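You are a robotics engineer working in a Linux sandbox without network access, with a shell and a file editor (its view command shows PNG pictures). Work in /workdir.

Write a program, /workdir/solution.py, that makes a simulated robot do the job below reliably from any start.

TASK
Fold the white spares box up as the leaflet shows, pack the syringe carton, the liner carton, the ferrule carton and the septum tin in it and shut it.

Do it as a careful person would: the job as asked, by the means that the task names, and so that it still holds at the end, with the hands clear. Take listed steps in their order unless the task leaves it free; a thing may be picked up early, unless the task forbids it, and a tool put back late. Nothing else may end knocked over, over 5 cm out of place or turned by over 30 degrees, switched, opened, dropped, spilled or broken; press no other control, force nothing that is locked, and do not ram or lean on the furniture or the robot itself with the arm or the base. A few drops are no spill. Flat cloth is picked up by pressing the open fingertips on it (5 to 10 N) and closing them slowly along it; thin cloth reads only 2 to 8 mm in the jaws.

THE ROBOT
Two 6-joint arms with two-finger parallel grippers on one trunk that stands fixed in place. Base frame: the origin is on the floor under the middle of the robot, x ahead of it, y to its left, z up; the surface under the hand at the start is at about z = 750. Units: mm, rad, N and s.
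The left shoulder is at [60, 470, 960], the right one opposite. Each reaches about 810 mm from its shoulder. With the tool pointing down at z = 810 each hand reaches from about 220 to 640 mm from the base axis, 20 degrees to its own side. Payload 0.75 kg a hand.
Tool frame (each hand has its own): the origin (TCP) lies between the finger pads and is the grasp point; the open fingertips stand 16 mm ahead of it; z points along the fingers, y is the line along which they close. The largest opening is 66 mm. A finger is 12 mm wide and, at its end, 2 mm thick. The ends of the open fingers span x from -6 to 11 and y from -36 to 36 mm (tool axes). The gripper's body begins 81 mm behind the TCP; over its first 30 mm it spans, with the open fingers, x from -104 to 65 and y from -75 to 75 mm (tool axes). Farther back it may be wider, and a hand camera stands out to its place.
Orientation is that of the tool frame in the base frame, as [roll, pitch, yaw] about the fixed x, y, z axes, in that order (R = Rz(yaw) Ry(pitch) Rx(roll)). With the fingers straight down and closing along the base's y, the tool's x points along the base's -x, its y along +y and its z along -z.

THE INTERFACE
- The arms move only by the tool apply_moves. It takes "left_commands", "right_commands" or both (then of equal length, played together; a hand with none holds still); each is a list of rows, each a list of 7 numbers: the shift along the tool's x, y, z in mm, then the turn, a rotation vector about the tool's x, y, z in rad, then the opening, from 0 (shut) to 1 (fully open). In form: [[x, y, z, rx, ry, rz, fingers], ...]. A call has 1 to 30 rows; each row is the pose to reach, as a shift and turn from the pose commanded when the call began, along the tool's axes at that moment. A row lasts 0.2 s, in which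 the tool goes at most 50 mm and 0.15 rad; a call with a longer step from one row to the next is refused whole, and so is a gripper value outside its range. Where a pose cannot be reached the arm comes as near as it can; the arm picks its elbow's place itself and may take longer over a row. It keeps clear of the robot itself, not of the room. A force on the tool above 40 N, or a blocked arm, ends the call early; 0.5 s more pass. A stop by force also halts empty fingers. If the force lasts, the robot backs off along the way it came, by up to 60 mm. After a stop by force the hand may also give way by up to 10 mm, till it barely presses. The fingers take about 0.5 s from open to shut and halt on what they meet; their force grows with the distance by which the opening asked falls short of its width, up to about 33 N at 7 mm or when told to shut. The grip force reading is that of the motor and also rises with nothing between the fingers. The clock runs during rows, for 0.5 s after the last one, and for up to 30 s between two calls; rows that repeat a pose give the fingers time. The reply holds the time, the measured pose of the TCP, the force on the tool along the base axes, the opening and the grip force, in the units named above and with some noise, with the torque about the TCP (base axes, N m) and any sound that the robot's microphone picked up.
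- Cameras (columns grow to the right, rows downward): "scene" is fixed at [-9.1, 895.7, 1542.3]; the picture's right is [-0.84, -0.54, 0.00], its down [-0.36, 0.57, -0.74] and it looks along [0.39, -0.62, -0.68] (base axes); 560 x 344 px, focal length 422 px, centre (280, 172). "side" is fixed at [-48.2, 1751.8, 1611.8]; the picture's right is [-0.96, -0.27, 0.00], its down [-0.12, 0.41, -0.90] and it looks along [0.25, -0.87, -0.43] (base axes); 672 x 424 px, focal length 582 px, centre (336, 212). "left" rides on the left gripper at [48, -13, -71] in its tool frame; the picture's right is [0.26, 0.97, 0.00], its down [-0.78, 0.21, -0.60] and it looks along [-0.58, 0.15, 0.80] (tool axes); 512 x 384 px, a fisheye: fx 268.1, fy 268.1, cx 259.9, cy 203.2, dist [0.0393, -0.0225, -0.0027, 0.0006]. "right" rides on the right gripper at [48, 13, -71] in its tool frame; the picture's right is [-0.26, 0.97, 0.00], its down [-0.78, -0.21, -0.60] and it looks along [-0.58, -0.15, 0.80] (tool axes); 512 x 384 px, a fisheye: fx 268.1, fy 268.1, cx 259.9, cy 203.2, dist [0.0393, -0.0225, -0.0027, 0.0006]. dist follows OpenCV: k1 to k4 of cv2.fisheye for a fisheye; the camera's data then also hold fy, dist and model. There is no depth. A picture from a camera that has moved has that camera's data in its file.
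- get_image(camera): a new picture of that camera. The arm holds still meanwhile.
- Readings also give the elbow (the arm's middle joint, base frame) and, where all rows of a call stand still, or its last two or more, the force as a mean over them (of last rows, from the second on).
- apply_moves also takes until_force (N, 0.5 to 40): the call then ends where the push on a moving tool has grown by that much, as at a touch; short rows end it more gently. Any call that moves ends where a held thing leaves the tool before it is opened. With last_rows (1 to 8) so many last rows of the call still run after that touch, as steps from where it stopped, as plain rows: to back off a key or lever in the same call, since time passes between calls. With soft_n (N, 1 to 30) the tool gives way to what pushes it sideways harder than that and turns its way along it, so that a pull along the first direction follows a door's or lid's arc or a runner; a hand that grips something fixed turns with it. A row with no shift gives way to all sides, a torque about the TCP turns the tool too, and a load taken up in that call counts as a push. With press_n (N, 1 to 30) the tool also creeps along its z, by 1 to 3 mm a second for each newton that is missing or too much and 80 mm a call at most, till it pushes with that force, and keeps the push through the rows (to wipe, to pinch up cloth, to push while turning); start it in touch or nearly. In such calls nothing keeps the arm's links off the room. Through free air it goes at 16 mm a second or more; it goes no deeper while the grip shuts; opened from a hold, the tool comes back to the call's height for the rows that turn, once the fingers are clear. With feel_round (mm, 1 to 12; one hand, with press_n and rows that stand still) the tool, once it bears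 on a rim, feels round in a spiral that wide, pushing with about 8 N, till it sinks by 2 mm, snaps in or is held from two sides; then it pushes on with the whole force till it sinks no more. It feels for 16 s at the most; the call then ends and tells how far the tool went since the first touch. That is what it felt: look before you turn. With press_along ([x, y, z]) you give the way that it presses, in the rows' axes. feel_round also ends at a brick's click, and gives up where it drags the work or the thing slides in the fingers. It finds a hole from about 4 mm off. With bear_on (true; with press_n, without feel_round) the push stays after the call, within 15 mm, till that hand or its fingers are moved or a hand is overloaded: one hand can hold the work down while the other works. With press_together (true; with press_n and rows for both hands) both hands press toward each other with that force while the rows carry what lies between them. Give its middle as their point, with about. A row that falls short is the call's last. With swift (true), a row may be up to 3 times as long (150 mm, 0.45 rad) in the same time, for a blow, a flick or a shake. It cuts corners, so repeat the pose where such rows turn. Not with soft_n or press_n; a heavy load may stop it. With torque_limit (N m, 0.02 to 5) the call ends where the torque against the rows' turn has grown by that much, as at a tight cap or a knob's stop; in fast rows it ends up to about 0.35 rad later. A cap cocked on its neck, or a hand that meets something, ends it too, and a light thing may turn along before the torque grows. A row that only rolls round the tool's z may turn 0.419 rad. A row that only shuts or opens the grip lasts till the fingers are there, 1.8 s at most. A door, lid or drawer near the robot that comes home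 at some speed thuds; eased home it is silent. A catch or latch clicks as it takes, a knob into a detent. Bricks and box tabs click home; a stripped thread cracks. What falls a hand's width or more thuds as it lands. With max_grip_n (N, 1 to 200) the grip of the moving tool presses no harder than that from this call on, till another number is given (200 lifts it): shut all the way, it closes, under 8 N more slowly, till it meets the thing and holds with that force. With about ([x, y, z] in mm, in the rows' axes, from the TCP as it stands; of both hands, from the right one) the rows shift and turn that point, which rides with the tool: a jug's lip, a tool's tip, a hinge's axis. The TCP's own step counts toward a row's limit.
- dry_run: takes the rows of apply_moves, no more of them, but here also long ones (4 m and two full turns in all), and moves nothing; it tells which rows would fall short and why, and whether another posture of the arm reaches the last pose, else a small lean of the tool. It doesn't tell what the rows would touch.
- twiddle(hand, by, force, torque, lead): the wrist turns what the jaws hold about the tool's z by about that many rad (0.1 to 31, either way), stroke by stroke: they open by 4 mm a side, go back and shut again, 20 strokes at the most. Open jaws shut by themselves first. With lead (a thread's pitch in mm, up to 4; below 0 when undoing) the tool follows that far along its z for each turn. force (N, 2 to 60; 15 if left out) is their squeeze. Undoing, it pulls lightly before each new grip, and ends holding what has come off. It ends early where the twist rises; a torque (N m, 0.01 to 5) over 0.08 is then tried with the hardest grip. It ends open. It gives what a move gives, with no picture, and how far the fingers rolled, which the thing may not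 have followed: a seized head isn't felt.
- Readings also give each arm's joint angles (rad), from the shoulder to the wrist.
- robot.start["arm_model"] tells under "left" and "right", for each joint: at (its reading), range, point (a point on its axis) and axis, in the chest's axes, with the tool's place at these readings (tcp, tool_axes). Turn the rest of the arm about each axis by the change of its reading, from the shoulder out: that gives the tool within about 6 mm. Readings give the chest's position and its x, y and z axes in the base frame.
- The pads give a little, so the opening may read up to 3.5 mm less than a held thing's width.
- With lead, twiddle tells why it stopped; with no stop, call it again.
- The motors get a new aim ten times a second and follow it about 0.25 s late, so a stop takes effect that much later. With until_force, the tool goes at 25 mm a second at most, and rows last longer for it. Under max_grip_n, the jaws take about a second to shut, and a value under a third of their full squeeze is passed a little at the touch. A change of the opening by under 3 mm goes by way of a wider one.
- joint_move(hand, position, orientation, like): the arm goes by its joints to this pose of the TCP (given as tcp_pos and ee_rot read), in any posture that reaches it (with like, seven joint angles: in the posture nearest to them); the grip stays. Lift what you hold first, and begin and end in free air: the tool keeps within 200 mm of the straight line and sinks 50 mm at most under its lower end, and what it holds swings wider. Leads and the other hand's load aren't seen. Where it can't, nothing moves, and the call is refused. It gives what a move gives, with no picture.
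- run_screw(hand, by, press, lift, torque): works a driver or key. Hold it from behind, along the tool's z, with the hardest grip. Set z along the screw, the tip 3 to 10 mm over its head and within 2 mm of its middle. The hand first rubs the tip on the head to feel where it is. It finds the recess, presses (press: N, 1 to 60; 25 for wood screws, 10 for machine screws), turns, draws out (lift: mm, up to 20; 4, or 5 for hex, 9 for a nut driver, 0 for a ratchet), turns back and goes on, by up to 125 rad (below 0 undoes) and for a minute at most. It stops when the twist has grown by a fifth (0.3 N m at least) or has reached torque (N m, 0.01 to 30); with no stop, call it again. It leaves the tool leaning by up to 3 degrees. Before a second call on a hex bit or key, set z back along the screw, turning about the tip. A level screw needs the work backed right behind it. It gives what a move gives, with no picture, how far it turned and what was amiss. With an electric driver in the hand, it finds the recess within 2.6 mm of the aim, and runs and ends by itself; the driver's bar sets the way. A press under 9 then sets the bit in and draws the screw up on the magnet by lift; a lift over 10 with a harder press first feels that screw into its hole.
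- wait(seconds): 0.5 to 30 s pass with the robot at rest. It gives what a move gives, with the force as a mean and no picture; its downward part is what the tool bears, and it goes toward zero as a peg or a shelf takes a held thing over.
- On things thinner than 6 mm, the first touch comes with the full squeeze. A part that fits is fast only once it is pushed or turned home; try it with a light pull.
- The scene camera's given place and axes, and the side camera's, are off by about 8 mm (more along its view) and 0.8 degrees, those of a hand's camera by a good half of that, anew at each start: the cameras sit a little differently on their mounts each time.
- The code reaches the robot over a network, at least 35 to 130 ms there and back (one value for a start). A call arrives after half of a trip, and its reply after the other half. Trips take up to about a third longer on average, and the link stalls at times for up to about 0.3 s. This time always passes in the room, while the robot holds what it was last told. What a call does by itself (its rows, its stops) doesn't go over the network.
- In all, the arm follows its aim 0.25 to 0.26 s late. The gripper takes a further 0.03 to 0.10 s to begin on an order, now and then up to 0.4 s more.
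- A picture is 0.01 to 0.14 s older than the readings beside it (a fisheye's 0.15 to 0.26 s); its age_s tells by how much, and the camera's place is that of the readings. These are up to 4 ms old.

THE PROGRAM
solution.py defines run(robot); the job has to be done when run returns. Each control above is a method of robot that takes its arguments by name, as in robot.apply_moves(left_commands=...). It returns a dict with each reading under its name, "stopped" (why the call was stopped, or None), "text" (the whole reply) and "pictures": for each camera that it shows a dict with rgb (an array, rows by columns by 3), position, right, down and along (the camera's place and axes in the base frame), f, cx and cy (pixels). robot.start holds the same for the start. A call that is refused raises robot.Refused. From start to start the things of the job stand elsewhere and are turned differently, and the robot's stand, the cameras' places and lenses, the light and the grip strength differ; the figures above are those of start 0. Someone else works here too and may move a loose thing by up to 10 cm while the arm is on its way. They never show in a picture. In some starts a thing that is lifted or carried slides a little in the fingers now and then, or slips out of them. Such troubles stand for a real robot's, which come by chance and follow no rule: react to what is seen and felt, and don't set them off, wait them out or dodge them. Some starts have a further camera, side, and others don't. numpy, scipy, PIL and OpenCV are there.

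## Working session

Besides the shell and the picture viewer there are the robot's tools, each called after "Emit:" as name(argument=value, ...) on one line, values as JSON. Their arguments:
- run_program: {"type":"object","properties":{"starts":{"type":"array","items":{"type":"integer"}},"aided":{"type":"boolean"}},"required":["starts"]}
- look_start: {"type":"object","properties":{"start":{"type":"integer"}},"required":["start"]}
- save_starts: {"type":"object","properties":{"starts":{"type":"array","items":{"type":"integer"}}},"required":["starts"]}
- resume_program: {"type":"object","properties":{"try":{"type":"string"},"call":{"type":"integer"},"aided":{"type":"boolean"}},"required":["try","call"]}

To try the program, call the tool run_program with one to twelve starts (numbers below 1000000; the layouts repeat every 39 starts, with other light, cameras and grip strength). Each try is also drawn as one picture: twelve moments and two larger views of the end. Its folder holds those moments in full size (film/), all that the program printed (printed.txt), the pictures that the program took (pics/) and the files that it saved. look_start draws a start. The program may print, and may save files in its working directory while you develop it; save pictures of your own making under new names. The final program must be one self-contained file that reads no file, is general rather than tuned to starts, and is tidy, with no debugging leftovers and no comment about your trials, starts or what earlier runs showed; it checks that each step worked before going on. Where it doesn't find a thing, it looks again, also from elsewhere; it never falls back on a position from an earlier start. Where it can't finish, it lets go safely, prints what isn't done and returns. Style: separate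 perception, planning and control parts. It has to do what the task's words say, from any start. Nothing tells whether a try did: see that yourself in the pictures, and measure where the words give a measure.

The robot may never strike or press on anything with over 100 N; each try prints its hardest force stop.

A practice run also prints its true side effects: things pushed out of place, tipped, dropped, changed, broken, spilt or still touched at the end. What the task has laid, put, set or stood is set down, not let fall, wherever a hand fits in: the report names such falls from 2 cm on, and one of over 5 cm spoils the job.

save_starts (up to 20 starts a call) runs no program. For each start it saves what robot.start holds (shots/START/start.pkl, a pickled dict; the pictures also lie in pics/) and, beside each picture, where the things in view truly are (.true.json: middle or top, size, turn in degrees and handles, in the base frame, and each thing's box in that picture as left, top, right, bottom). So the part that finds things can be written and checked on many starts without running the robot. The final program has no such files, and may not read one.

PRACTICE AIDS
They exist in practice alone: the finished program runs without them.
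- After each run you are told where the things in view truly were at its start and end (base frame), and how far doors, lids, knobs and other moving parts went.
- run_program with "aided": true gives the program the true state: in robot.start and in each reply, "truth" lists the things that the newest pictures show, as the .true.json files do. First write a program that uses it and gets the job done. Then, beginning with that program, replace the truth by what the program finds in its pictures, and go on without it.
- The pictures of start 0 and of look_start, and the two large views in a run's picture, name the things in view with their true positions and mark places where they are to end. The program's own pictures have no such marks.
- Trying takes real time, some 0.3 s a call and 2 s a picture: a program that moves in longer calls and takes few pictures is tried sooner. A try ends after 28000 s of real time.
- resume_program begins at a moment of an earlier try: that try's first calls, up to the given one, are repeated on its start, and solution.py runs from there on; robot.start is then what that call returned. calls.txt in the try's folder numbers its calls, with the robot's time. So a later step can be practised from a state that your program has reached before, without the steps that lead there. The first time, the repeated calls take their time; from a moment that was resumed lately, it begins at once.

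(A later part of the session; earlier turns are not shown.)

```bash
cd /workdir; W=170 KEEPR='s/R\(-5[3-7],-6[0-9][^)]*\) //' ./tr 086 3 293 500; grep -E "STATE" runs/086_start3/more.txt
```

```text
293 550s go L(-24,54.6,112.1 w65.7 g0 F-2) R(-14,-216.2,123.7 w66.0 g0 F-6) | 389,232,0,y-8 sl=89 sr=89 f=90 t=81 i=98 wl=1 wr=1 lf=90 lb=85 rf=90 rb=73 
294 SEE look l ok 33 0.96 2.4s at 388,234,y-8 d(-1,2,y-0) lb85/85
295 555s go L(-26,54.9,112.1 w65.7 g0 F-2) R(-55,-100.1,123.3 w0.0 g19 F3) | 389,232,0,y-8 
296 557s pin_box | 389,232,0,y-8 
297 558s pin_box | 389,233,0,y-8 t=80 i=99 
298 560s go L(-56,81.7,100.1 w39.7 g0 F-2) | 389,233,0,y-8 
299 SEE look l ok 31 0.93 0.3s at 387,235,y-9 d(-2,2,y-1)
300 562s take L(-52,81.2,42.5 w25.5 g0 F6) | 389,233,0,y-8 
301 564s take L(-52,81.4,42.1 w1.8 g27 F10) | 389,233,0,y-8 
302 568s roll L(-76,39.5,40.9 w2.0 g27 F14) | 389,233,0,y-8 sl=92 lb=159 
303 574s wait L(-76,39.2,40.8 w2.0 g27 F14) | 389,233,0,y-8 sl=91 
304 577s roll L(-52,74.4,42.0 w2.0 g27 F0) | 389,233,0,y-8 sl=89 lb=95 rf=91 
305 579s release L(-52,74.4,42.1 w21.8 g0 F-1) | 389,233,0,y-8 
306 580s release L(-54,73.7,99.0 w21.8 g0 F-7) | 389,233,0,y-8 
307 581s go L(-23,53.1,111.3 w65.9 g0 F-1) | 389,233,0,y-8 
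308 SEE look l ok 31 0.95 2.5s at 388,235,y-8 d(-1,2,y-0) lb95/95
309 586s go L(24,53.9,110.1 w65.9 g0 F-1) | 389,233,0,y-8 
310 SEE look l ok 25 0.93 2.0s at 389,235,y-8 d(-0,2,y-0) rb73/73
311 590s go L(53,89.3,99.4 w39.6 g0 F2) R(-58,-64.2,54.3 w0.0 g19 F10) | 389,233,0,y-8 
312 SEE look l ok 20 0.94 0.3s at 388,235,y-8 d(-1,2,y-0)
313 592s take L(55,89.3,38.9 w25.6 g0 F5) | 389,233,0,y-8 
314 593s take L(54,89.3,37.7 w1.7 g27 F6) | 389,233,0,y-8 
315 598s roll L(77,41.7,37.2 w1.7 g27 F2) | 389,233,0,y-8 rb=159 
316 604s wait L(78,41.6,37.0 w1.7 g27 F2) | 389,233,0,y-8 rf=90 
317 607s roll L(53,73.9,38.7 w1.7 g27 F-6) | 390,233,1,y-9 b=-1 rf=91 rb=96 
318 608s release L(53,74.6,40.5 w22.0 g0 F-5) | 389,233,1,y-8 b=0 rf=90 rb=94 
319 609s release L(55,74.8,100.5 w22.0 g0 F-7) | 389,233,1,y-8 
320 611s go L(24,54.9,110.3 w65.5 g0 F-2) | 389,233,1,y-8 
321 SEE look l ok 20 0.94 1.9s at 388,235,y-8 d(-1,2,y-0) rb94/94
322 617s go L(-1,312.3,96.5 w65.5 g0 F-2) | 389,233,1,y-8 
323 SEE look l ok 14 0.89 1.1s at 385,234,y-8 d(-4,1,y-0) fl-1/0
324 620s pinch L(1,303.0,10.6 w65.5 g0 F4) | 389,233,1,y-8 
325 622s pinch L(-2,303.6,2.4 w64.9 g0 F15) | 389,233,1,y-8 
326 623s pinch L(-2,303.5,2.4 w65.2 g0 F17) | 389,233,1,y-8 
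327 624s pinch L(-2,303.6,2.3 w65.2 g0 F22) | 389,233,1,y-8 
328 625s pinch L(-2,303.5,2.2 w65.3 g0 F20) | 389,233,1,y-8 
329 626s pinch L(-2,303.5,2.1 w65.3 g0 F19) | 389,233,1,y-8 
330 626s pinch L(-2,303.7,1.6 w65.0 g0 F21) | 389,233,1,y-8 
331 627s pinch L(-2,303.6,1.4 w65.0 g0 F21) | 389,233,1,y-8 
332 628s pinch L(-2,303.7,1.3 w65.1 g0 F19) | 389,233,1,y-8 
333 629s pinch L(-2,303.6,1.2 w65.2 g0 F19) | 389,233,1,y-8 
334 630s pinch L(-2,302.9,1.2 w60.2 g14 F20) | 389,233,1,y-8 l=1 
335 633s pinch L(-0,295.0,19.1 w53.6 g0 F14) | 389,233,1,y-8 l=0 fl=16 
336 635s pinch L(1,310.6,61.0 w65.7 g0 F-6) | 389,233,1,y-8 
337 637s go L(0,312.8,96.5 w65.7 g0 F-7) | 389,233,1,y-8 
338 SEE look l ok 14 0.88 0.9s at 385,235,y-9 d(-4,2,y-1) fl19/16
339 640s pinch L(1,303.5,10.5 w61.8 g0 F4) | 389,233,1,y-8 
340 641s pinch L(-2,303.0,2.5 w61.2 g0 F16) | 389,233,1,y-8 
341 642s pinch L(-2,303.0,2.4 w61.2 g0 F20) | 389,233,1,y-8 
342 643s pinch L(-2,302.9,2.2 w61.3 g0 F19) | 389,233,1,y-8 
343 644s pinch L(-2,303.0,1.7 w61.2 g0 F21) | 389,233,1,y-8 
344 645s pinch L(-2,303.0,1.6 w61.3 g0 F19) | 389,233,1,y-8 
345 646s pinch L(-2,303.0,1.3 w61.3 g0 F21) | 389,233,1,y-8 
346 646s pinch L(-2,302.8,1.1 w61.2 g0 F20) | 389,233,1,y-8 
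347 647s pinch L(-2,302.7,1.0 w61.2 g0 F19) | 389,233,1,y-8 
348 648s pinch L(-2,301.0,1.3 w57.2 g11 F20) | 389,233,1,y-8 
349 651s pinch L(-1,293.9,18.9 w52.7 g0 F13) | 389,233,1,y-8 fl=60 
350 652s pinch L(2,309.7,62.1 w65.9 g0 F-5) | 389,233,1,y-8 fl=27 
351 655s go L(-1,313.4,97.0 w65.9 g0 F-7) | 389,233,1,y-8 
352 SEE look l ok 14 0.94 1.1s at 384,235,y-9 d(-5,2,y-1) fl24/27
353 658s go L(0,324.7,68.9 w46.2 g0 F0) | 389,233,1,y-8 
354 659s fork L(-1,311.0,14.2 w46.2 g0 F5) | 389,233,1,y-8 
355 661s fork L(2,313.6,6.4 w22.7 g0 F5) | 389,233,1,y-8 fl=23 
356 664s fork L(0,295.8,31.8 w1.9 g26 F-4) | 389,233,1,y-8 l=1 fl=74 
357 669s lift_by_flap L(1,199.3,197.7 w1.9 g27 F-5) | 389,233,1,y-8 l=17 fl=36 
358 673s lift_by_flap L(3,-15.8,209.7 w1.9 g26 F-0) | 389,233,0,y-8 l=32 fl=3 
359 678s wait L(4,-16.3,209.6 w1.7 g27 F1) | 388,233,0,y-8 fl=2 
360 682s lift_by_flap L(0,203.2,200.4 w1.7 g27 F5) | 388,233,0,y-8 l=15 fl=21 
361 683s release L(0,203.4,200.2 w29.8 g0 F2) | 388,233,0,y-8 l=14 
362 684s release L(-0,211.8,258.1 w29.8 g0 F-7) | 388,233,0,y-8 
363 686s go L(-1,216.9,260.0 w66.0 g0 F-4) | 388,233,0,y-8 
364 SEE look l ok 30 0.97 2.5s at 385,236,y-8 d(-3,3,y0) i94/99!! b41/-0?!! l15/14 fl20/21
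STATE back call 364 686s cpu 17 real 587
365 692s go L(-137,221.4,184.6 w39.8 g0 F1) | 388,233,0,y-8 
366 SEE look l ok 24 0.96 0.3s at 385,235,y-8 d(-3,2,y-0) i93/99!! b41/-0?!!
367 694s take L(-125,189.3,138.5 w26.0 g0 F6) | 388,233,0,y-8 
368 695s take L(-125,189.4,138.0 w1.7 g27 F6) | 388,233,0,y-8 l=15 wl=0 
369 700s roll L(-91,157.3,159.6 w2.2 g27 F-0) | 389,233,0,y-8 l=14 wl=82 
370 704s roll L(-53,178.9,144.3 w2.8 g27 F0) | 389,233,0,y-8 l=16 fl=-23 wl=151 lb=94 
371 709s wait L(-52,178.9,144.5 w3.3 g27 F1) | 389,233,0,y-8 l=15 
372 712s roll L(-84,156.7,159.1 w1.7 g27 F-1) | 389,233,0,y-8 l=16 fl=-5 wl=92 
373 714s release L(-86,156.8,158.9 w21.9 g0 F0) | 389,233,0,y-8 l=14 wl=89 
374 714s release L(-86,177.9,213.0 w21.9 g0 F-8) | 389,233,0,y-8 
375 718s go L(-1,214.9,259.3 w66.1 g0 F-5) | 389,233,0,y-8 
376 SEE look l ok 39 0.98 1.8s at 386,236,y-8 d(-3,3,y-0) i94/99!! b40/-0?!! fl-5/-5 wl90/89?
377 727s go L(125,225.9,181.2 w40.1 g0 F-2) | 389,233,0,y-8 
378 SEE look l ok 14 0.69 3.7s at 386,236,y-8 d(-3,3,y0) i93/99!! b40/-0?!!
379 732s take L(126,193.0,132.9 w26.2 g0 F5) | 389,233,0,y-8 
380 734s take L(125,192.4,131.4 w2.0 g27 F5) | 389,233,0,y-8 l=16 wr=0 
381 738s roll L(93,159.2,157.5 w2.0 g27 F-2) | 389,233,1,y-8 l=15 wr=82 
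382 742s roll L(56,182.2,145.2 w4.5 g28 F2) | 389,233,2,y-8 l=7 fl=-24 wr=146 
383 748s wait L(55,182.8,144.2 w4.7 g27 F0) | 388,233,2,y-8 fl=-23 wr=147 
384 751s roll L(86,160.7,157.9 w1.8 g27 F-1) | 388,233,1,y-8 l=8 fl=-5 wr=92 
385 752s release L(87,160.5,158.0 w21.9 g0 F-0) | 388,233,1,y-8 l=9 wr=86 
386 753s release L(86,192.4,209.2 w21.9 g0 F-6) | 388,233,1,y-8 
387 757s go L(-1,214.3,259.5 w65.6 g0 F3) | 388,233,0,y-8 
388 SEE look l ok 34 0.82 1.9s at 386,235,y-8 d(-2,2,y-0) i93/99!! b40/-0?!! fl-5/-5 wr90/86?
389 761s go L(0,283.9,219.0 w39.7 g0 F-2) | 388,233,0,y-8 l=10 
390 SEE look l ok 23 0.98 0.2s at 384,236,y-8 d(-4,3,y-0) i92/99!! b39/-0?!!
391 764s take L(-0,243.2,176.2 w25.9 g0 F1) | 388,233,0,y-8 
392 765s take L(-0,243.1,175.8 w1.9 g28 F1) | 388,233,0,y-8 l=11 
393 770s fold L(1,230.4,135.7 w1.9 g27 F3) | 388,233,0,y-8 l=15 fl=98 
394 774s wait L(1,230.4,135.3 w1.9 g27 F3) | 388,233,0,y-8 fl=99 
395 776s fold L(2,209.6,186.0 w1.9 g27 F-7) | 389,232,1,y-8 fl=54 
396 778s release L(2,209.5,186.2 w29.8 g0 F0) | 388,232,0,y-8 l=14 
397 778s release L(1,194.8,242.0 w29.8 g0 F-7) | 388,232,0,y-8 
398 781s go L(1,215.3,261.2 w65.9 g0 F-6) | 388,232,0,y-8 
399 SEE look l ok 33 0.94 0.8s at 386,236,y-8 d(-2,4,y-0) i93/99!! b38/-0?!! fl51/54
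400 784s unpin_box L(-1,214.9,261.6 w65.9 g0 F-4) R(-53,-96.2,121.5 w0.0 g18 F-6) | 388,230,0,y-8 
401 789s go L(-0,215.2,262.0 w65.9 g0 F-1) R(25,-467.6,201.8 w65.6 g0 F0) | 388,230,0,y-8 b=35 
STATE wings call 401 789s cpu 27 real 718
DONE
STATE back call 364 686s cpu 17 real 587
STATE wings call 401 789s cpu 27 real 718
```

```bash
cd /workdir; ls; wc -l new/*.py; cat mk; cat new/y_job.py new/z_dev.py
```

```text
__pycache__
an1.py
an10.py
an11.py
an12.py
an13.py
an14.py
an15.py
an16.py
an17.py
an2.py
an3.py
an4.py
an5.py
an6.py
an7.py
an8.py
an9.py
cal.pkl
dev.py
exp
fit0.py
fix.py
fr.py
geo.py
lay.py
lim.py
mk
mock.py
mock_more.py
new
new_bak1
ortho.py
pics
q1.py
q2.py
runs
shots
show
solution.py
src
src_old
start0
sub.py
summ.py
t1.py
t2.py
tr
v
   146 new/a_geom.py
    79 new/b_kin.py
    91 new/c_model.py
   491 new/d_see.py
   134 new/e_bench.py
   360 new/f_plan.py
   221 new/g_arm.py
   199 new/h_work.py
   332 new/i_fold.py
   141 new/j_lid.py
   149 new/k_pack.py
    11 new/y_job.py
    86 new/z_dev.py
  2440 total
#!/bin/bash
# mk [python lines to append]
cd /workdir; cat new/[a-y]_*.py new/z_dev.py > solution.py; for l in "$@"; do if [ -f "$l" ]; then cat "$l"; else echo "$l"; fi; done >> solution.py; python3 -m py_compile solution.py && echo ok


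# =====================================================================================
# The job
# =====================================================================================

def stages(robot, bench):
    survey, folder, front, lid, packer = (part(robot, bench) for part in (Survey, Folder, FrontWall, Lid, Packer))
    return [("cameras", survey.settle_cameras), ("blank", survey.find_blank), ("edge", survey.find_edge), ("tray", survey.find_tray),
            ("ears", folder.fold_sides_and_ears), ("front", front.fold), ("back", lid.raise_back), ("wings", lid.fold_wings_and_flap),
            ("pack", packer.pack), ("shut", lid.shut)]


import pickle, time, sys, os, traceback
np.set_printoptions(suppress=True, linewidth=200)
SHORT = {'left side': 'side_l', 'right side': 'side_r', 'front wall': 'front', 'wall top': 'top', 'inner wall': 'inner', 'back wall': 'back', 'lid': 'lid', 'lid flap': 'flap',
         'left lid wing': 'wing_l', 'right lid wing': 'wing_r', 'left front ear': 'ear_lf', 'left back ear': 'ear_lb', 'right front ear': 'ear_rf', 'right back ear': 'ear_rb'}
LONG = {v: k for k, v in SHORT.items()}
ABBR = dict(side_l='sl', side_r='sr', front='f', top='t', inner='i', back='b', lid='l', flap='fl', wing_l='wl', wing_r='wr', ear_lf='lf', ear_lb='lb', ear_rf='rf', ear_rb='rb')
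START = int(os.getcwd().split('start')[-1].split('_')[0]) if 'start' in os.getcwd() else 0
V = START // 39
class Logged:
    def __init__(s, robot):
        s._r = robot; s.start = robot.start; s.Refused = robot.Refused; s.log = [('start', {}, robot.start)]; s.truth = {}; s.n = 0; s.clock = 0; s.cpu = 0; s.shown = {}
        s.take(robot.start)
    def take(s, r):
        s.clock = r.get('clock', s.clock)
        for t in r.get('truth') or []:
            s.truth[t['name'].replace('white spares box', 'box').replace('box ', '')] = (s.n, t)
    def __getattr__(s, k):
        f = getattr(s._r, k)
        def g(**a):
            r = f(**a); s.n += 1; s.log.append((k, a, r if k == 'get_image' else {**r, 'pictures': None})); s.take(r); return r
        return g
def where(depth=2):
    names = []
    for f in traceback.extract_stack()[:-depth][::-1]:
        if f.name not in ('_took', '_play', 'move_both', 'move', 'travel', '<lambda>', 'took', 'open', 'press', 'see_box', 'seen') and len(names) < 2: names.append(f.name)
    return '<'.join(names)
def tstr(L):
    b = L.truth.get('box'); out = ''
    if b: out = f"{b[1]['centre'][0]:.0f},{b[1]['centre'][1]:.0f},{b[1]['centre'][2] - 751:.0f},y{b[1]['yaw']:.0f}" + ('' if b[0] == L.n else '?')
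    for k, h in SHORT.items():
        if k in L.truth:
            a = round(L.truth[k][1]['now'])
            if a != L.shown.get(h, 0): out += f" {ABBR[h]}={a}"; L.shown[h] = a
    return out
def instrument(R):
    L, tr = R.robot, R.tracker; took, see = R._took, tr.see_box; last = {}
    def _took(reply):
        took(reply); B = inv(tr.floor()); s = ''
        for arm in R.arms.values():
            p = apply(B @ arm.pose, (2.6, 0, TIP)); key = (*p.round(0), round(arm.width))
            if key != last.get(arm.side) or arm.aim.push: s += f"{arm.side[0].upper()}({p[0]:.0f},{p[1]:.1f},{p[2]:.1f} w{arm.width:.1f} g{arm.squeeze:.0f} F{arm.force[2]:.0f}) "
            last[arm.side] = key
        print(L.n, f"{L.clock:.0f}s", where(), s + '|', tstr(L), *[l for l in reply['text'].split('\n') if l.startswith('heard')], ('STOP ' + reply['stopped'][:90]) if reply['stopped'] else '')
    def seen(view, side, near, guesses=({},)):
        pickle.dump(dict(x=tr.belief.x, P=tr.belief.P, side=side, near=near, guesses=guesses, n=L.n), open(f'see_{L.n}.pkl', 'wb'))
        t = time.process_time(); ok = see(view, side, near, guesses); B = tr.floor(); s = ''
        b = L.truth.get('box')
        if b: s = f"d({B[0, 3] - b[1]['centre'][0]:.0f},{B[1, 3] - b[1]['centre'][1]:.0f},y{yaw_of(B) - b[1]['yaw']:.0f})"
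        for h, a in tr.angles().items():
            t0 = L.truth.get(LONG[h]); true = t0[1]['now'] if t0 else None
            if h in guesses[0] or (true is not None and abs(a - true) > 4): s += f" {ABBR[h]}{a:.0f}" + (f"/{true:.0f}" + ('' if t0[0] == L.n else '?') + ('!!' if abs(a - true) > 4 else '') if t0 else '')
        print(L.n, 'SEE', where(), side[0], 'ok' if ok else 'FAIL', f"{tr.quality[0]:.0f} {tr.quality[1]:.2f} {time.process_time() - t:.1f}s at {B[0, 3]:.0f},{B[1, 3]:.0f},y{yaw_of(B):.0f}", s); return ok
    R._took, tr.see_box = _took, seen
def save_state(R, bench, tag):
    d = dict(x=R.tracker.belief.x, P=R.tracker.belief.P, start={k: v for k, v in R.robot.start.items() if k != 'pictures'}, truth=R.robot.truth, n=R.robot.n, clicks=R.clicks,
             edge=bench.edge, tray=bench.tray and (bench.tray.middle, bench.tray.yaw, bench.tray.size),
             arms={s: dict(command=a.command, aim=(a.aim.T, a.aim.opening, a.aim.push), q_aim=a.q_aim, way=a.way, learnt=a.learnt) for s, a in R.arms.items()})
    pickle.dump(d, open(f'state_{tag}.pkl', 'wb')); print('STATE', tag, 'call', R.robot.n, f"{R.robot.clock:.0f}s cpu {time.process_time():.0f} real {time.time() - T0:.0f}")
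def load_state(L, path):
    d = pickle.load(open(path, 'rb')); now = L.start; L.start = {**d['start'], **now}; R = Robot(L); bench = Workplace()
    R.tracker.belief.x, R.tracker.belief.P = d['x'], d['P']; L.truth = {**d['truth'], **L.truth}; L.n = d['n']; R.clicks = d['clicks']
    bench.edge, bench.tray = d['edge'], d['tray'] and Patch(*d['tray'])
    for s, a in R.arms.items():
        a.__dict__.update(d['arms'][s]); a.aim = Step(*a.aim)
    return R, bench
RESUME, LAST, T0 = None, None, time.time()
def run(robot):
    global RESUME, LAST
    sys.stdout = open('more.txt', 'w', buffering=1)
    if isinstance(RESUME, dict): RESUME = None if robot.start['clock'] < 1 else RESUME[START]
    if isinstance(LAST, tuple): LAST = LAST[bool(RESUME)]
    L = Logged(robot); R, bench = load_state(L, RESUME) if RESUME else (Robot(L), Workplace()); instrument(R)
    todo = stages(R, bench); tags = [t for t, _ in todo]
    if RESUME: todo = todo[tags.index(RESUME.split('state_')[1][:-4]) + 1:]
    try:
        for tag, stage in todo:
            stage(); save_state(R, bench, tag)
            if tag == 'tray':
                t = L.truth.get('grey picking tray'); print('BENCH edge', round(bench.edge), 'tray', bench.tray.middle, bench.tray.yaw, t and (t[1]['centre'], t[1]['yaw'] % 180))
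            if tag == LAST: break
        print('DONE')
    except Trouble as e: print('TROUBLE', e)
    except Exception: print('CRASH', traceback.format_exc())
    finally: pickle.dump(L.log, open('log.pkl', 'wb'))
```

```bash
cd /workdir; cat new/k_pack.py new/j_lid.py
```

```text
# =====================================================================================
# Control: packing
# =====================================================================================

class Packer(Worker):
    """The left hand lays the things into the box; the right hand brings it those that lie out of its reach."""

    def __init__(self, robot, bench):
        super().__init__(robot, bench)
        self.places = {}

    def plan(self, thing):
        return Packing(self.bench, self.tracker.poses(), [patch for other, patch in self.places.items() if other is not thing])

    def is_in_box(self, thing):
        return thing in self.places and self.plan(thing).inside.holds(self.places[thing], -4)

    def survey(self, thing):
        """Looks for a thing all over the bench, and notes where the others lie."""
        stands = [(self.right, x, y) for x, y in ((400, -120), (380, -260), (460, -200), (330, -20), (330, -380))]
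        stands += [(self.left, x, y) for x, y in ((400, 90), (420, 220), (480, 130), (330, 300), (450, 420))]
        self.places.pop(thing, None)
        misfits = dict.fromkeys(self.places, 3.0)
        for arm, x, y in stands:
            self.park(self.left if arm is self.right else self.right)
            self.robot.go(arm, Step(tool_pose((x, y, 940 if y < 150 else 990), (-0.1, 0, -1), Y), FULL_OPENING))
            shot = self.robot.shot(arm)
            for other in THINGS:
                fit = find_thing(shot, other, self.bench)
                if fit and fit[1] < misfits.get(other, np.inf) and not self.is_in_box(other):
                    self.places[other], misfits[other] = fit
            if misfits.get(thing, np.inf) < 4 and len(self.places) == len(THINGS):
                return
        if thing not in self.places:
            raise Trouble(f"the {thing.name} was not found")

    def sight(self, arm, thing):
        """Notes where the hand's camera shows a thing; tells whether it shows all of it."""
        fit = find_thing(self.robot.shot(arm), thing, self.bench)
        if fit is None:
            self.places.pop(thing, None)
            raise Trouble(f"the {thing.name} is no longer where it was")
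        old, new = self.places.get(thing), fit[0]
        if old:
            new.yaw = old.yaw + (0 if thing.is_round else wrap(new.yaw - old.yaw, 180))
        self.places[thing] = new
        return fit[1] < 3.5

    def pick(self, arm, thing, hold, turn):
        """Takes a thing up; False if it was found to lie otherwise than planned for."""
        robot, planned = self.robot, self.places[thing]
        for height in (70, 50, 90):
            before = self.places[thing]
            robot.go(arm, hold.step(before, turn, FULL_OPENING).raised(height))
            whole, now = self.sight(arm, thing), self.places[thing]
            if np.linalg.norm(now.middle - planned.middle) > 30 or abs(now.yaw - planned.yaw) > 15 or np.any(now.size != planned.size):
                return False
            if whole and np.linalg.norm(now.middle - before.middle) < 10:
                break
        around = hold.around(now, turn, 7)
        robot.travel(arm, [around.raised(28)], speed=120)
        robot.move(arm, [around], speed=50, rest=1)
        robot.open(arm, 0)
        if abs(arm.width + 1.5 - hold.width) > 4:
            raise Trouble(f"no hold on the {thing.name}")
        arm.load = apply(inv(around.T), now.outline(False))
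        robot.move(arm, [Step(around.T, 0).raised(34)], speed=90)
        return True

    def set_down(self, arm, hold, turn, place):
        self.robot.travel(arm, [hold.step(place, turn, 0).raised(mm) for mm in (arm.aim.T[2, 3] - hold.step(place, turn, 0).T[2, 3], 24)], speed=70)
        self.robot.move(arm, [Step(hold.step(place, turn, 0).T, 0, 3)], speed=30, rest=1)
        arm.load = None
        self.robot.open(arm, hold.width + 5)
        self.robot.move(arm, [Step(arm.aim.T, hold.width + 5).raised(mm) for mm in (24, 75)], speed=90)

    def transfer(self, arm, thing, goal):
        """Takes a thing to the place that goal gives. Should that go wrong with the thing in hand, it is put back."""
        origin = self.places[thing]
        merit, hold, taking, setting = self.plan(thing).transfer(arm, thing, origin, goal())
        if merit < -0.5:
            raise Trouble(f"the {arm.side} arm cannot get at the {thing.name}")
        self.park(self.right if arm is self.left else self.left)
        if not self.pick(arm, thing, hold, taking):
            return False
        try:
            if arm is self.left:
                self.look(arm, lambda: hold.step(goal(), setting, 0).raised(68))
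            else:
                self.robot.go(arm, hold.step(goal(), setting, 0).raised(40))
            self.set_down(arm, hold, setting, goal())
        except Trouble:
            self.put_back(arm, thing, hold, taking)
            raise
        self.places[thing] = goal()
        return True

    def put_back(self, arm, thing, hold, turn):
        try:
            if arm.load is not None and arm.width > hold.width - 8:
                self.robot.go(arm, hold.step(self.places[thing], turn, 0).raised(40))
                self.set_down(arm, hold, turn, self.places[thing])
            else:
                self.places.pop(thing)
        finally:
            arm.load = None

    def lay_in(self, thing):
        def slot():
            return self.plan(thing).slot(thing, self.places[thing].size)

        for _ in range(5):
            if thing not in self.places:
                self.survey(thing)
            plan, origin = self.plan(thing), self.places[thing]
            if plan.transfer(self.left, thing, origin, slot())[0] > 0.25 or origin.middle[1] > 130:
                if self.transfer(self.left, thing, slot):
                    return
            else:
                spot = plan.handover((self.right, self.left), thing, origin)
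                self.transfer(self.right, thing, lambda: spot)

    def see_inside(self):
        """Looks into the box and notes the things that lie there."""
        self.look(self.left, lambda: self.in_box((0, 0, 150), (-0.3, 0, -1), Y))
        shot = self.robot.shot(self.left)
        for thing in THINGS:
            fit = find_thing(shot, thing, self.bench)
            if fit and self.plan(thing).inside.distance(fit[0].corners()).min() < 0:
                self.places[thing] = fit[0]
            elif self.is_in_box(thing):
                del self.places[thing]

    def pack(self):
        def packed(thing):
            self.see_inside()
            return self.is_in_box(thing)

        def distance(thing):
            return np.linalg.norm(self.places[thing].middle - self.left.chain.shoulder[:2]) if thing in self.places else np.inf

        self.until(lambda: self.places, lambda: self.survey(THINGS[0]), 2, "find the things to pack")
        for thing in sorted(THINGS, key=distance):
            self.until(lambda: packed(thing), lambda: self.lay_in(thing), 5, f"pack the {thing.name}", act_first=True)
        for thing in THINGS:
            if not self.is_in_box(thing):
                self.until(lambda: packed(thing), lambda: self.lay_in(thing), 3, f"pack the {thing.name}")


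class Lid(Folder):
    """The right hand holds the box by its front wall while the left one raises the back, creases the lid and shuts it."""

    def pin_box(self):
        def on_ridge(x, z, push=0.0):
            return Crease(self.floor, "front", -1, along=-55).step(xz(x, z), SLANT, 0.5, push=push)

        if not self.right.aim.push:
            self.bring_to(self.bench.place_for_lid(), 25)
            self.robot.go(self.right, on_ridge(20, 110))
            self.robot.travel(self.right, [on_ridge(-15, 64)], speed=80)
            self.robot.move(self.right, [on_ridge(-15, 53, 15)], speed=25, rest=1)

    def unpin_box(self):
        self.robot.move(self.right, [self.right.aim.raised(12), self.right.aim.raised(30).drawn_back(40)], speed=80)

    def see(self, **folds):
        self.look(self.left, lambda: self.in_box((0, 215, 260), (0, -0.4, -1), Y), **folds)

    def square_ear(self, name):
        """The back wall only stands upright if the ears are out of its way."""
        def turn():
            self.pin_box()
            self.roll(name, 160, 5, 95)

        self.until(lambda: self.look_at_ear(name) > 88, turn, 3, "turn a back ear in")

    def lift_by_flap(self):
        arm, robot = self.left, self.robot
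        upright = ({"back": 45, "lid": 30, "flap": 20}, {"back": 88, "lid": 35, "flap": 0})
        resting = {"back": 44, "lid": 16, "flap": 20}

        def pinch():
            self.pin_box()
            self.pinch("flap")

        self.pin_box()
        if self.angle("back") > 6:
            grip = self.take("flap", lambda grip: [grip.step()] + grip.path(*upright))
            steps = grip.path(*upright)
        else:
            self.until(lambda: self.look_at_flap("flap", 60) > self.RAISED, pinch, 8, "lift the lid's flap")
            self.pin_box()
            self.fork(self.crease("flap", range(-20, 51, 10))())
            grip = Grip.taken(self.floor, {**self.tracker.angles(), "back": 0, "lid": 0, "flap": 90 + self.FORK_TILT}, "flap", arm.aim.T)
            steps = grip.path({"flap": 88}, {"back": 5, "lid": 18, "flap": 67}, *upright)
        robot.move(arm, steps, speed=80, turn=20, rest=1, carrying=True)
        robot.wait(4)
        robot.move(arm, Grip(grip.floor, upright[1], "flap", grip.held).path(resting), speed=80, turn=25, rest=1)
        for name, angle in resting.items():
            self.tracker.expect(name, angle, 5)
        self.release(arm, 30)

    def raise_back(self):
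        def raised():
            self.see(back=(40, 25, 12, 0), lid=(12, 0), flap=(20, 45))
            return self.angle("back") > 33

        for name in ("ear_lb", "ear_rb"):
            self.square_ear(name)
        self.until(raised, self.lift_by_flap, 4, "raise the back wall", act_first=True)

    def fold_wing(self, name):
        tops = iter((160, 163, 166, 168))

        def folded():
            self.see(**{name: (90, 75, 60, 40, 20, 0), "flap": (-5, 15)})
            return self.angle(name) > 86

        def fold():
            self.pin_box()
            self.roll(name, next(tops), 5, 92)

        self.until(folded, fold, 4, "fold a wing in", act_first=True)

    def fold_flap(self):
        """The flap is to stay springy, for it holds the lid shut by pressing on the front wall."""
        def folded():
            self.see(flap=(55, 40, 20, 0))
            return self.angle("flap") > 44

        def fold():
            self.pin_box()
            back = self.angle("back")
            bent, resting = {"back": back - 15, "flap": 100}, {"back": back, "flap": 55}
            grip = self.take("flap", lambda grip: [grip.step()] + grip.path(bent))
            self.robot.move(self.left, grip.path(bent), rest=1)
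            self.robot.wait(3)
            self.robot.move(self.left, Grip(grip.floor, {**grip.angles, **bent}, "flap", grip.held).path(resting))
            self.tracker.expect("flap", 55, 5)
            self.release(self.left, 30)

        self.until(folded, fold, 3, "fold the lid's flap", act_first=True)

    def fold_wings_and_flap(self):
        for name in ("wing_l", "wing_r"):
            self.fold_wing(name)
        self.fold_flap()
        self.unpin_box()
        self.park(self.right)

    def close(self):
        """The left hand pushes the back up and the lid over from behind; the right hand backs the box,
        tucks the flap in behind the front wall and presses the lid down."""
        left, right, robot = self.left, self.right, self.robot
        self.look(left, lambda: self.in_box((0, -20, 215), -Z, Y))
        plan = Closing(self.floor, self.tracker.angles())
        if min(self.bench.ease(right, [plan.in_front(-62, 56)]), self.bench.ease(left, plan.pushing_up())) < 0.2:
            self.bring_to(self.bench.place_for_closing())
            plan = Closing(self.floor, self.tracker.angles())
        robot.go(right, plan.in_front(-110, 100, 45))
        robot.travel(right, [plan.in_front(-100, 42, 45)], speed=80)
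        robot.travel(right, [plan.in_front(-86.5, 42, 45)], speed=40)
        steps = plan.pushing_up()
        robot.go(left, steps[0])
        robot.move(left, steps[1:-2], speed=65, rest=1)
        robot.move(left, steps[-2:], speed=40, turn=15, rest=1)
        robot.move(right, [plan.in_front(-125, 55), plan.in_front(-130, 100)], speed=80, rest=1)
        robot.travel(right, [plan.on_flap(64, self.angle("flap"), 8)], speed=60)
        robot.move(right, [plan.on_flap(64, 70), plan.in_front(-75, 86), plan.in_front(-62, 82)], speed=25, rest=1)
        for y, z, tilt in ((-61, 72, 33), (-62, 63, 27)):
            robot.move_both({right: [plan.in_front(y, z)], left: [plan.behind(84, 35, tilt)]}, speed=15, turn=10, rest=1)
        robot.move(right, [plan.in_front(-85, 68), plan.in_front(-100, 100)], speed=40)
        robot.move(left, [plan.behind(84, 35, 20), plan.behind(83, 35, 17)], speed=40, turn=15, rest=1)
        robot.move(right, [plan.in_front(-66, 80)], speed=60)
        robot.move(right, [plan.in_front(-66, 56, push=9)], speed=25, rest=2)
        robot.move(left, [plan.behind(83, 35, 25), plan.behind(100, 40, 35), plan.behind(110, 140, 35)], speed=50, turn=20)
        robot.move(right, [plan.in_front(-66, 68), plan.in_front(-110, 130)], speed=40)

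    def shut(self):
        def is_shut():
            self.robot.wait(4)
            self.tracker.expect("back", 88, 3)
            self.tracker.expect("lid", 93, 3)
            self.look(self.left, lambda: self.in_box((0, 40, 230), (-0.25, 0, -1), Y), 8.0,
                      back=(88, 50), lid=(93, 75, 50, 25), flap=(85, 55))
            return self.angle("back") > 82 and self.angle("back") + self.angle("lid") > 176

        self.until(is_shut, self.close, 4, "shut the lid", act_first=True)
```

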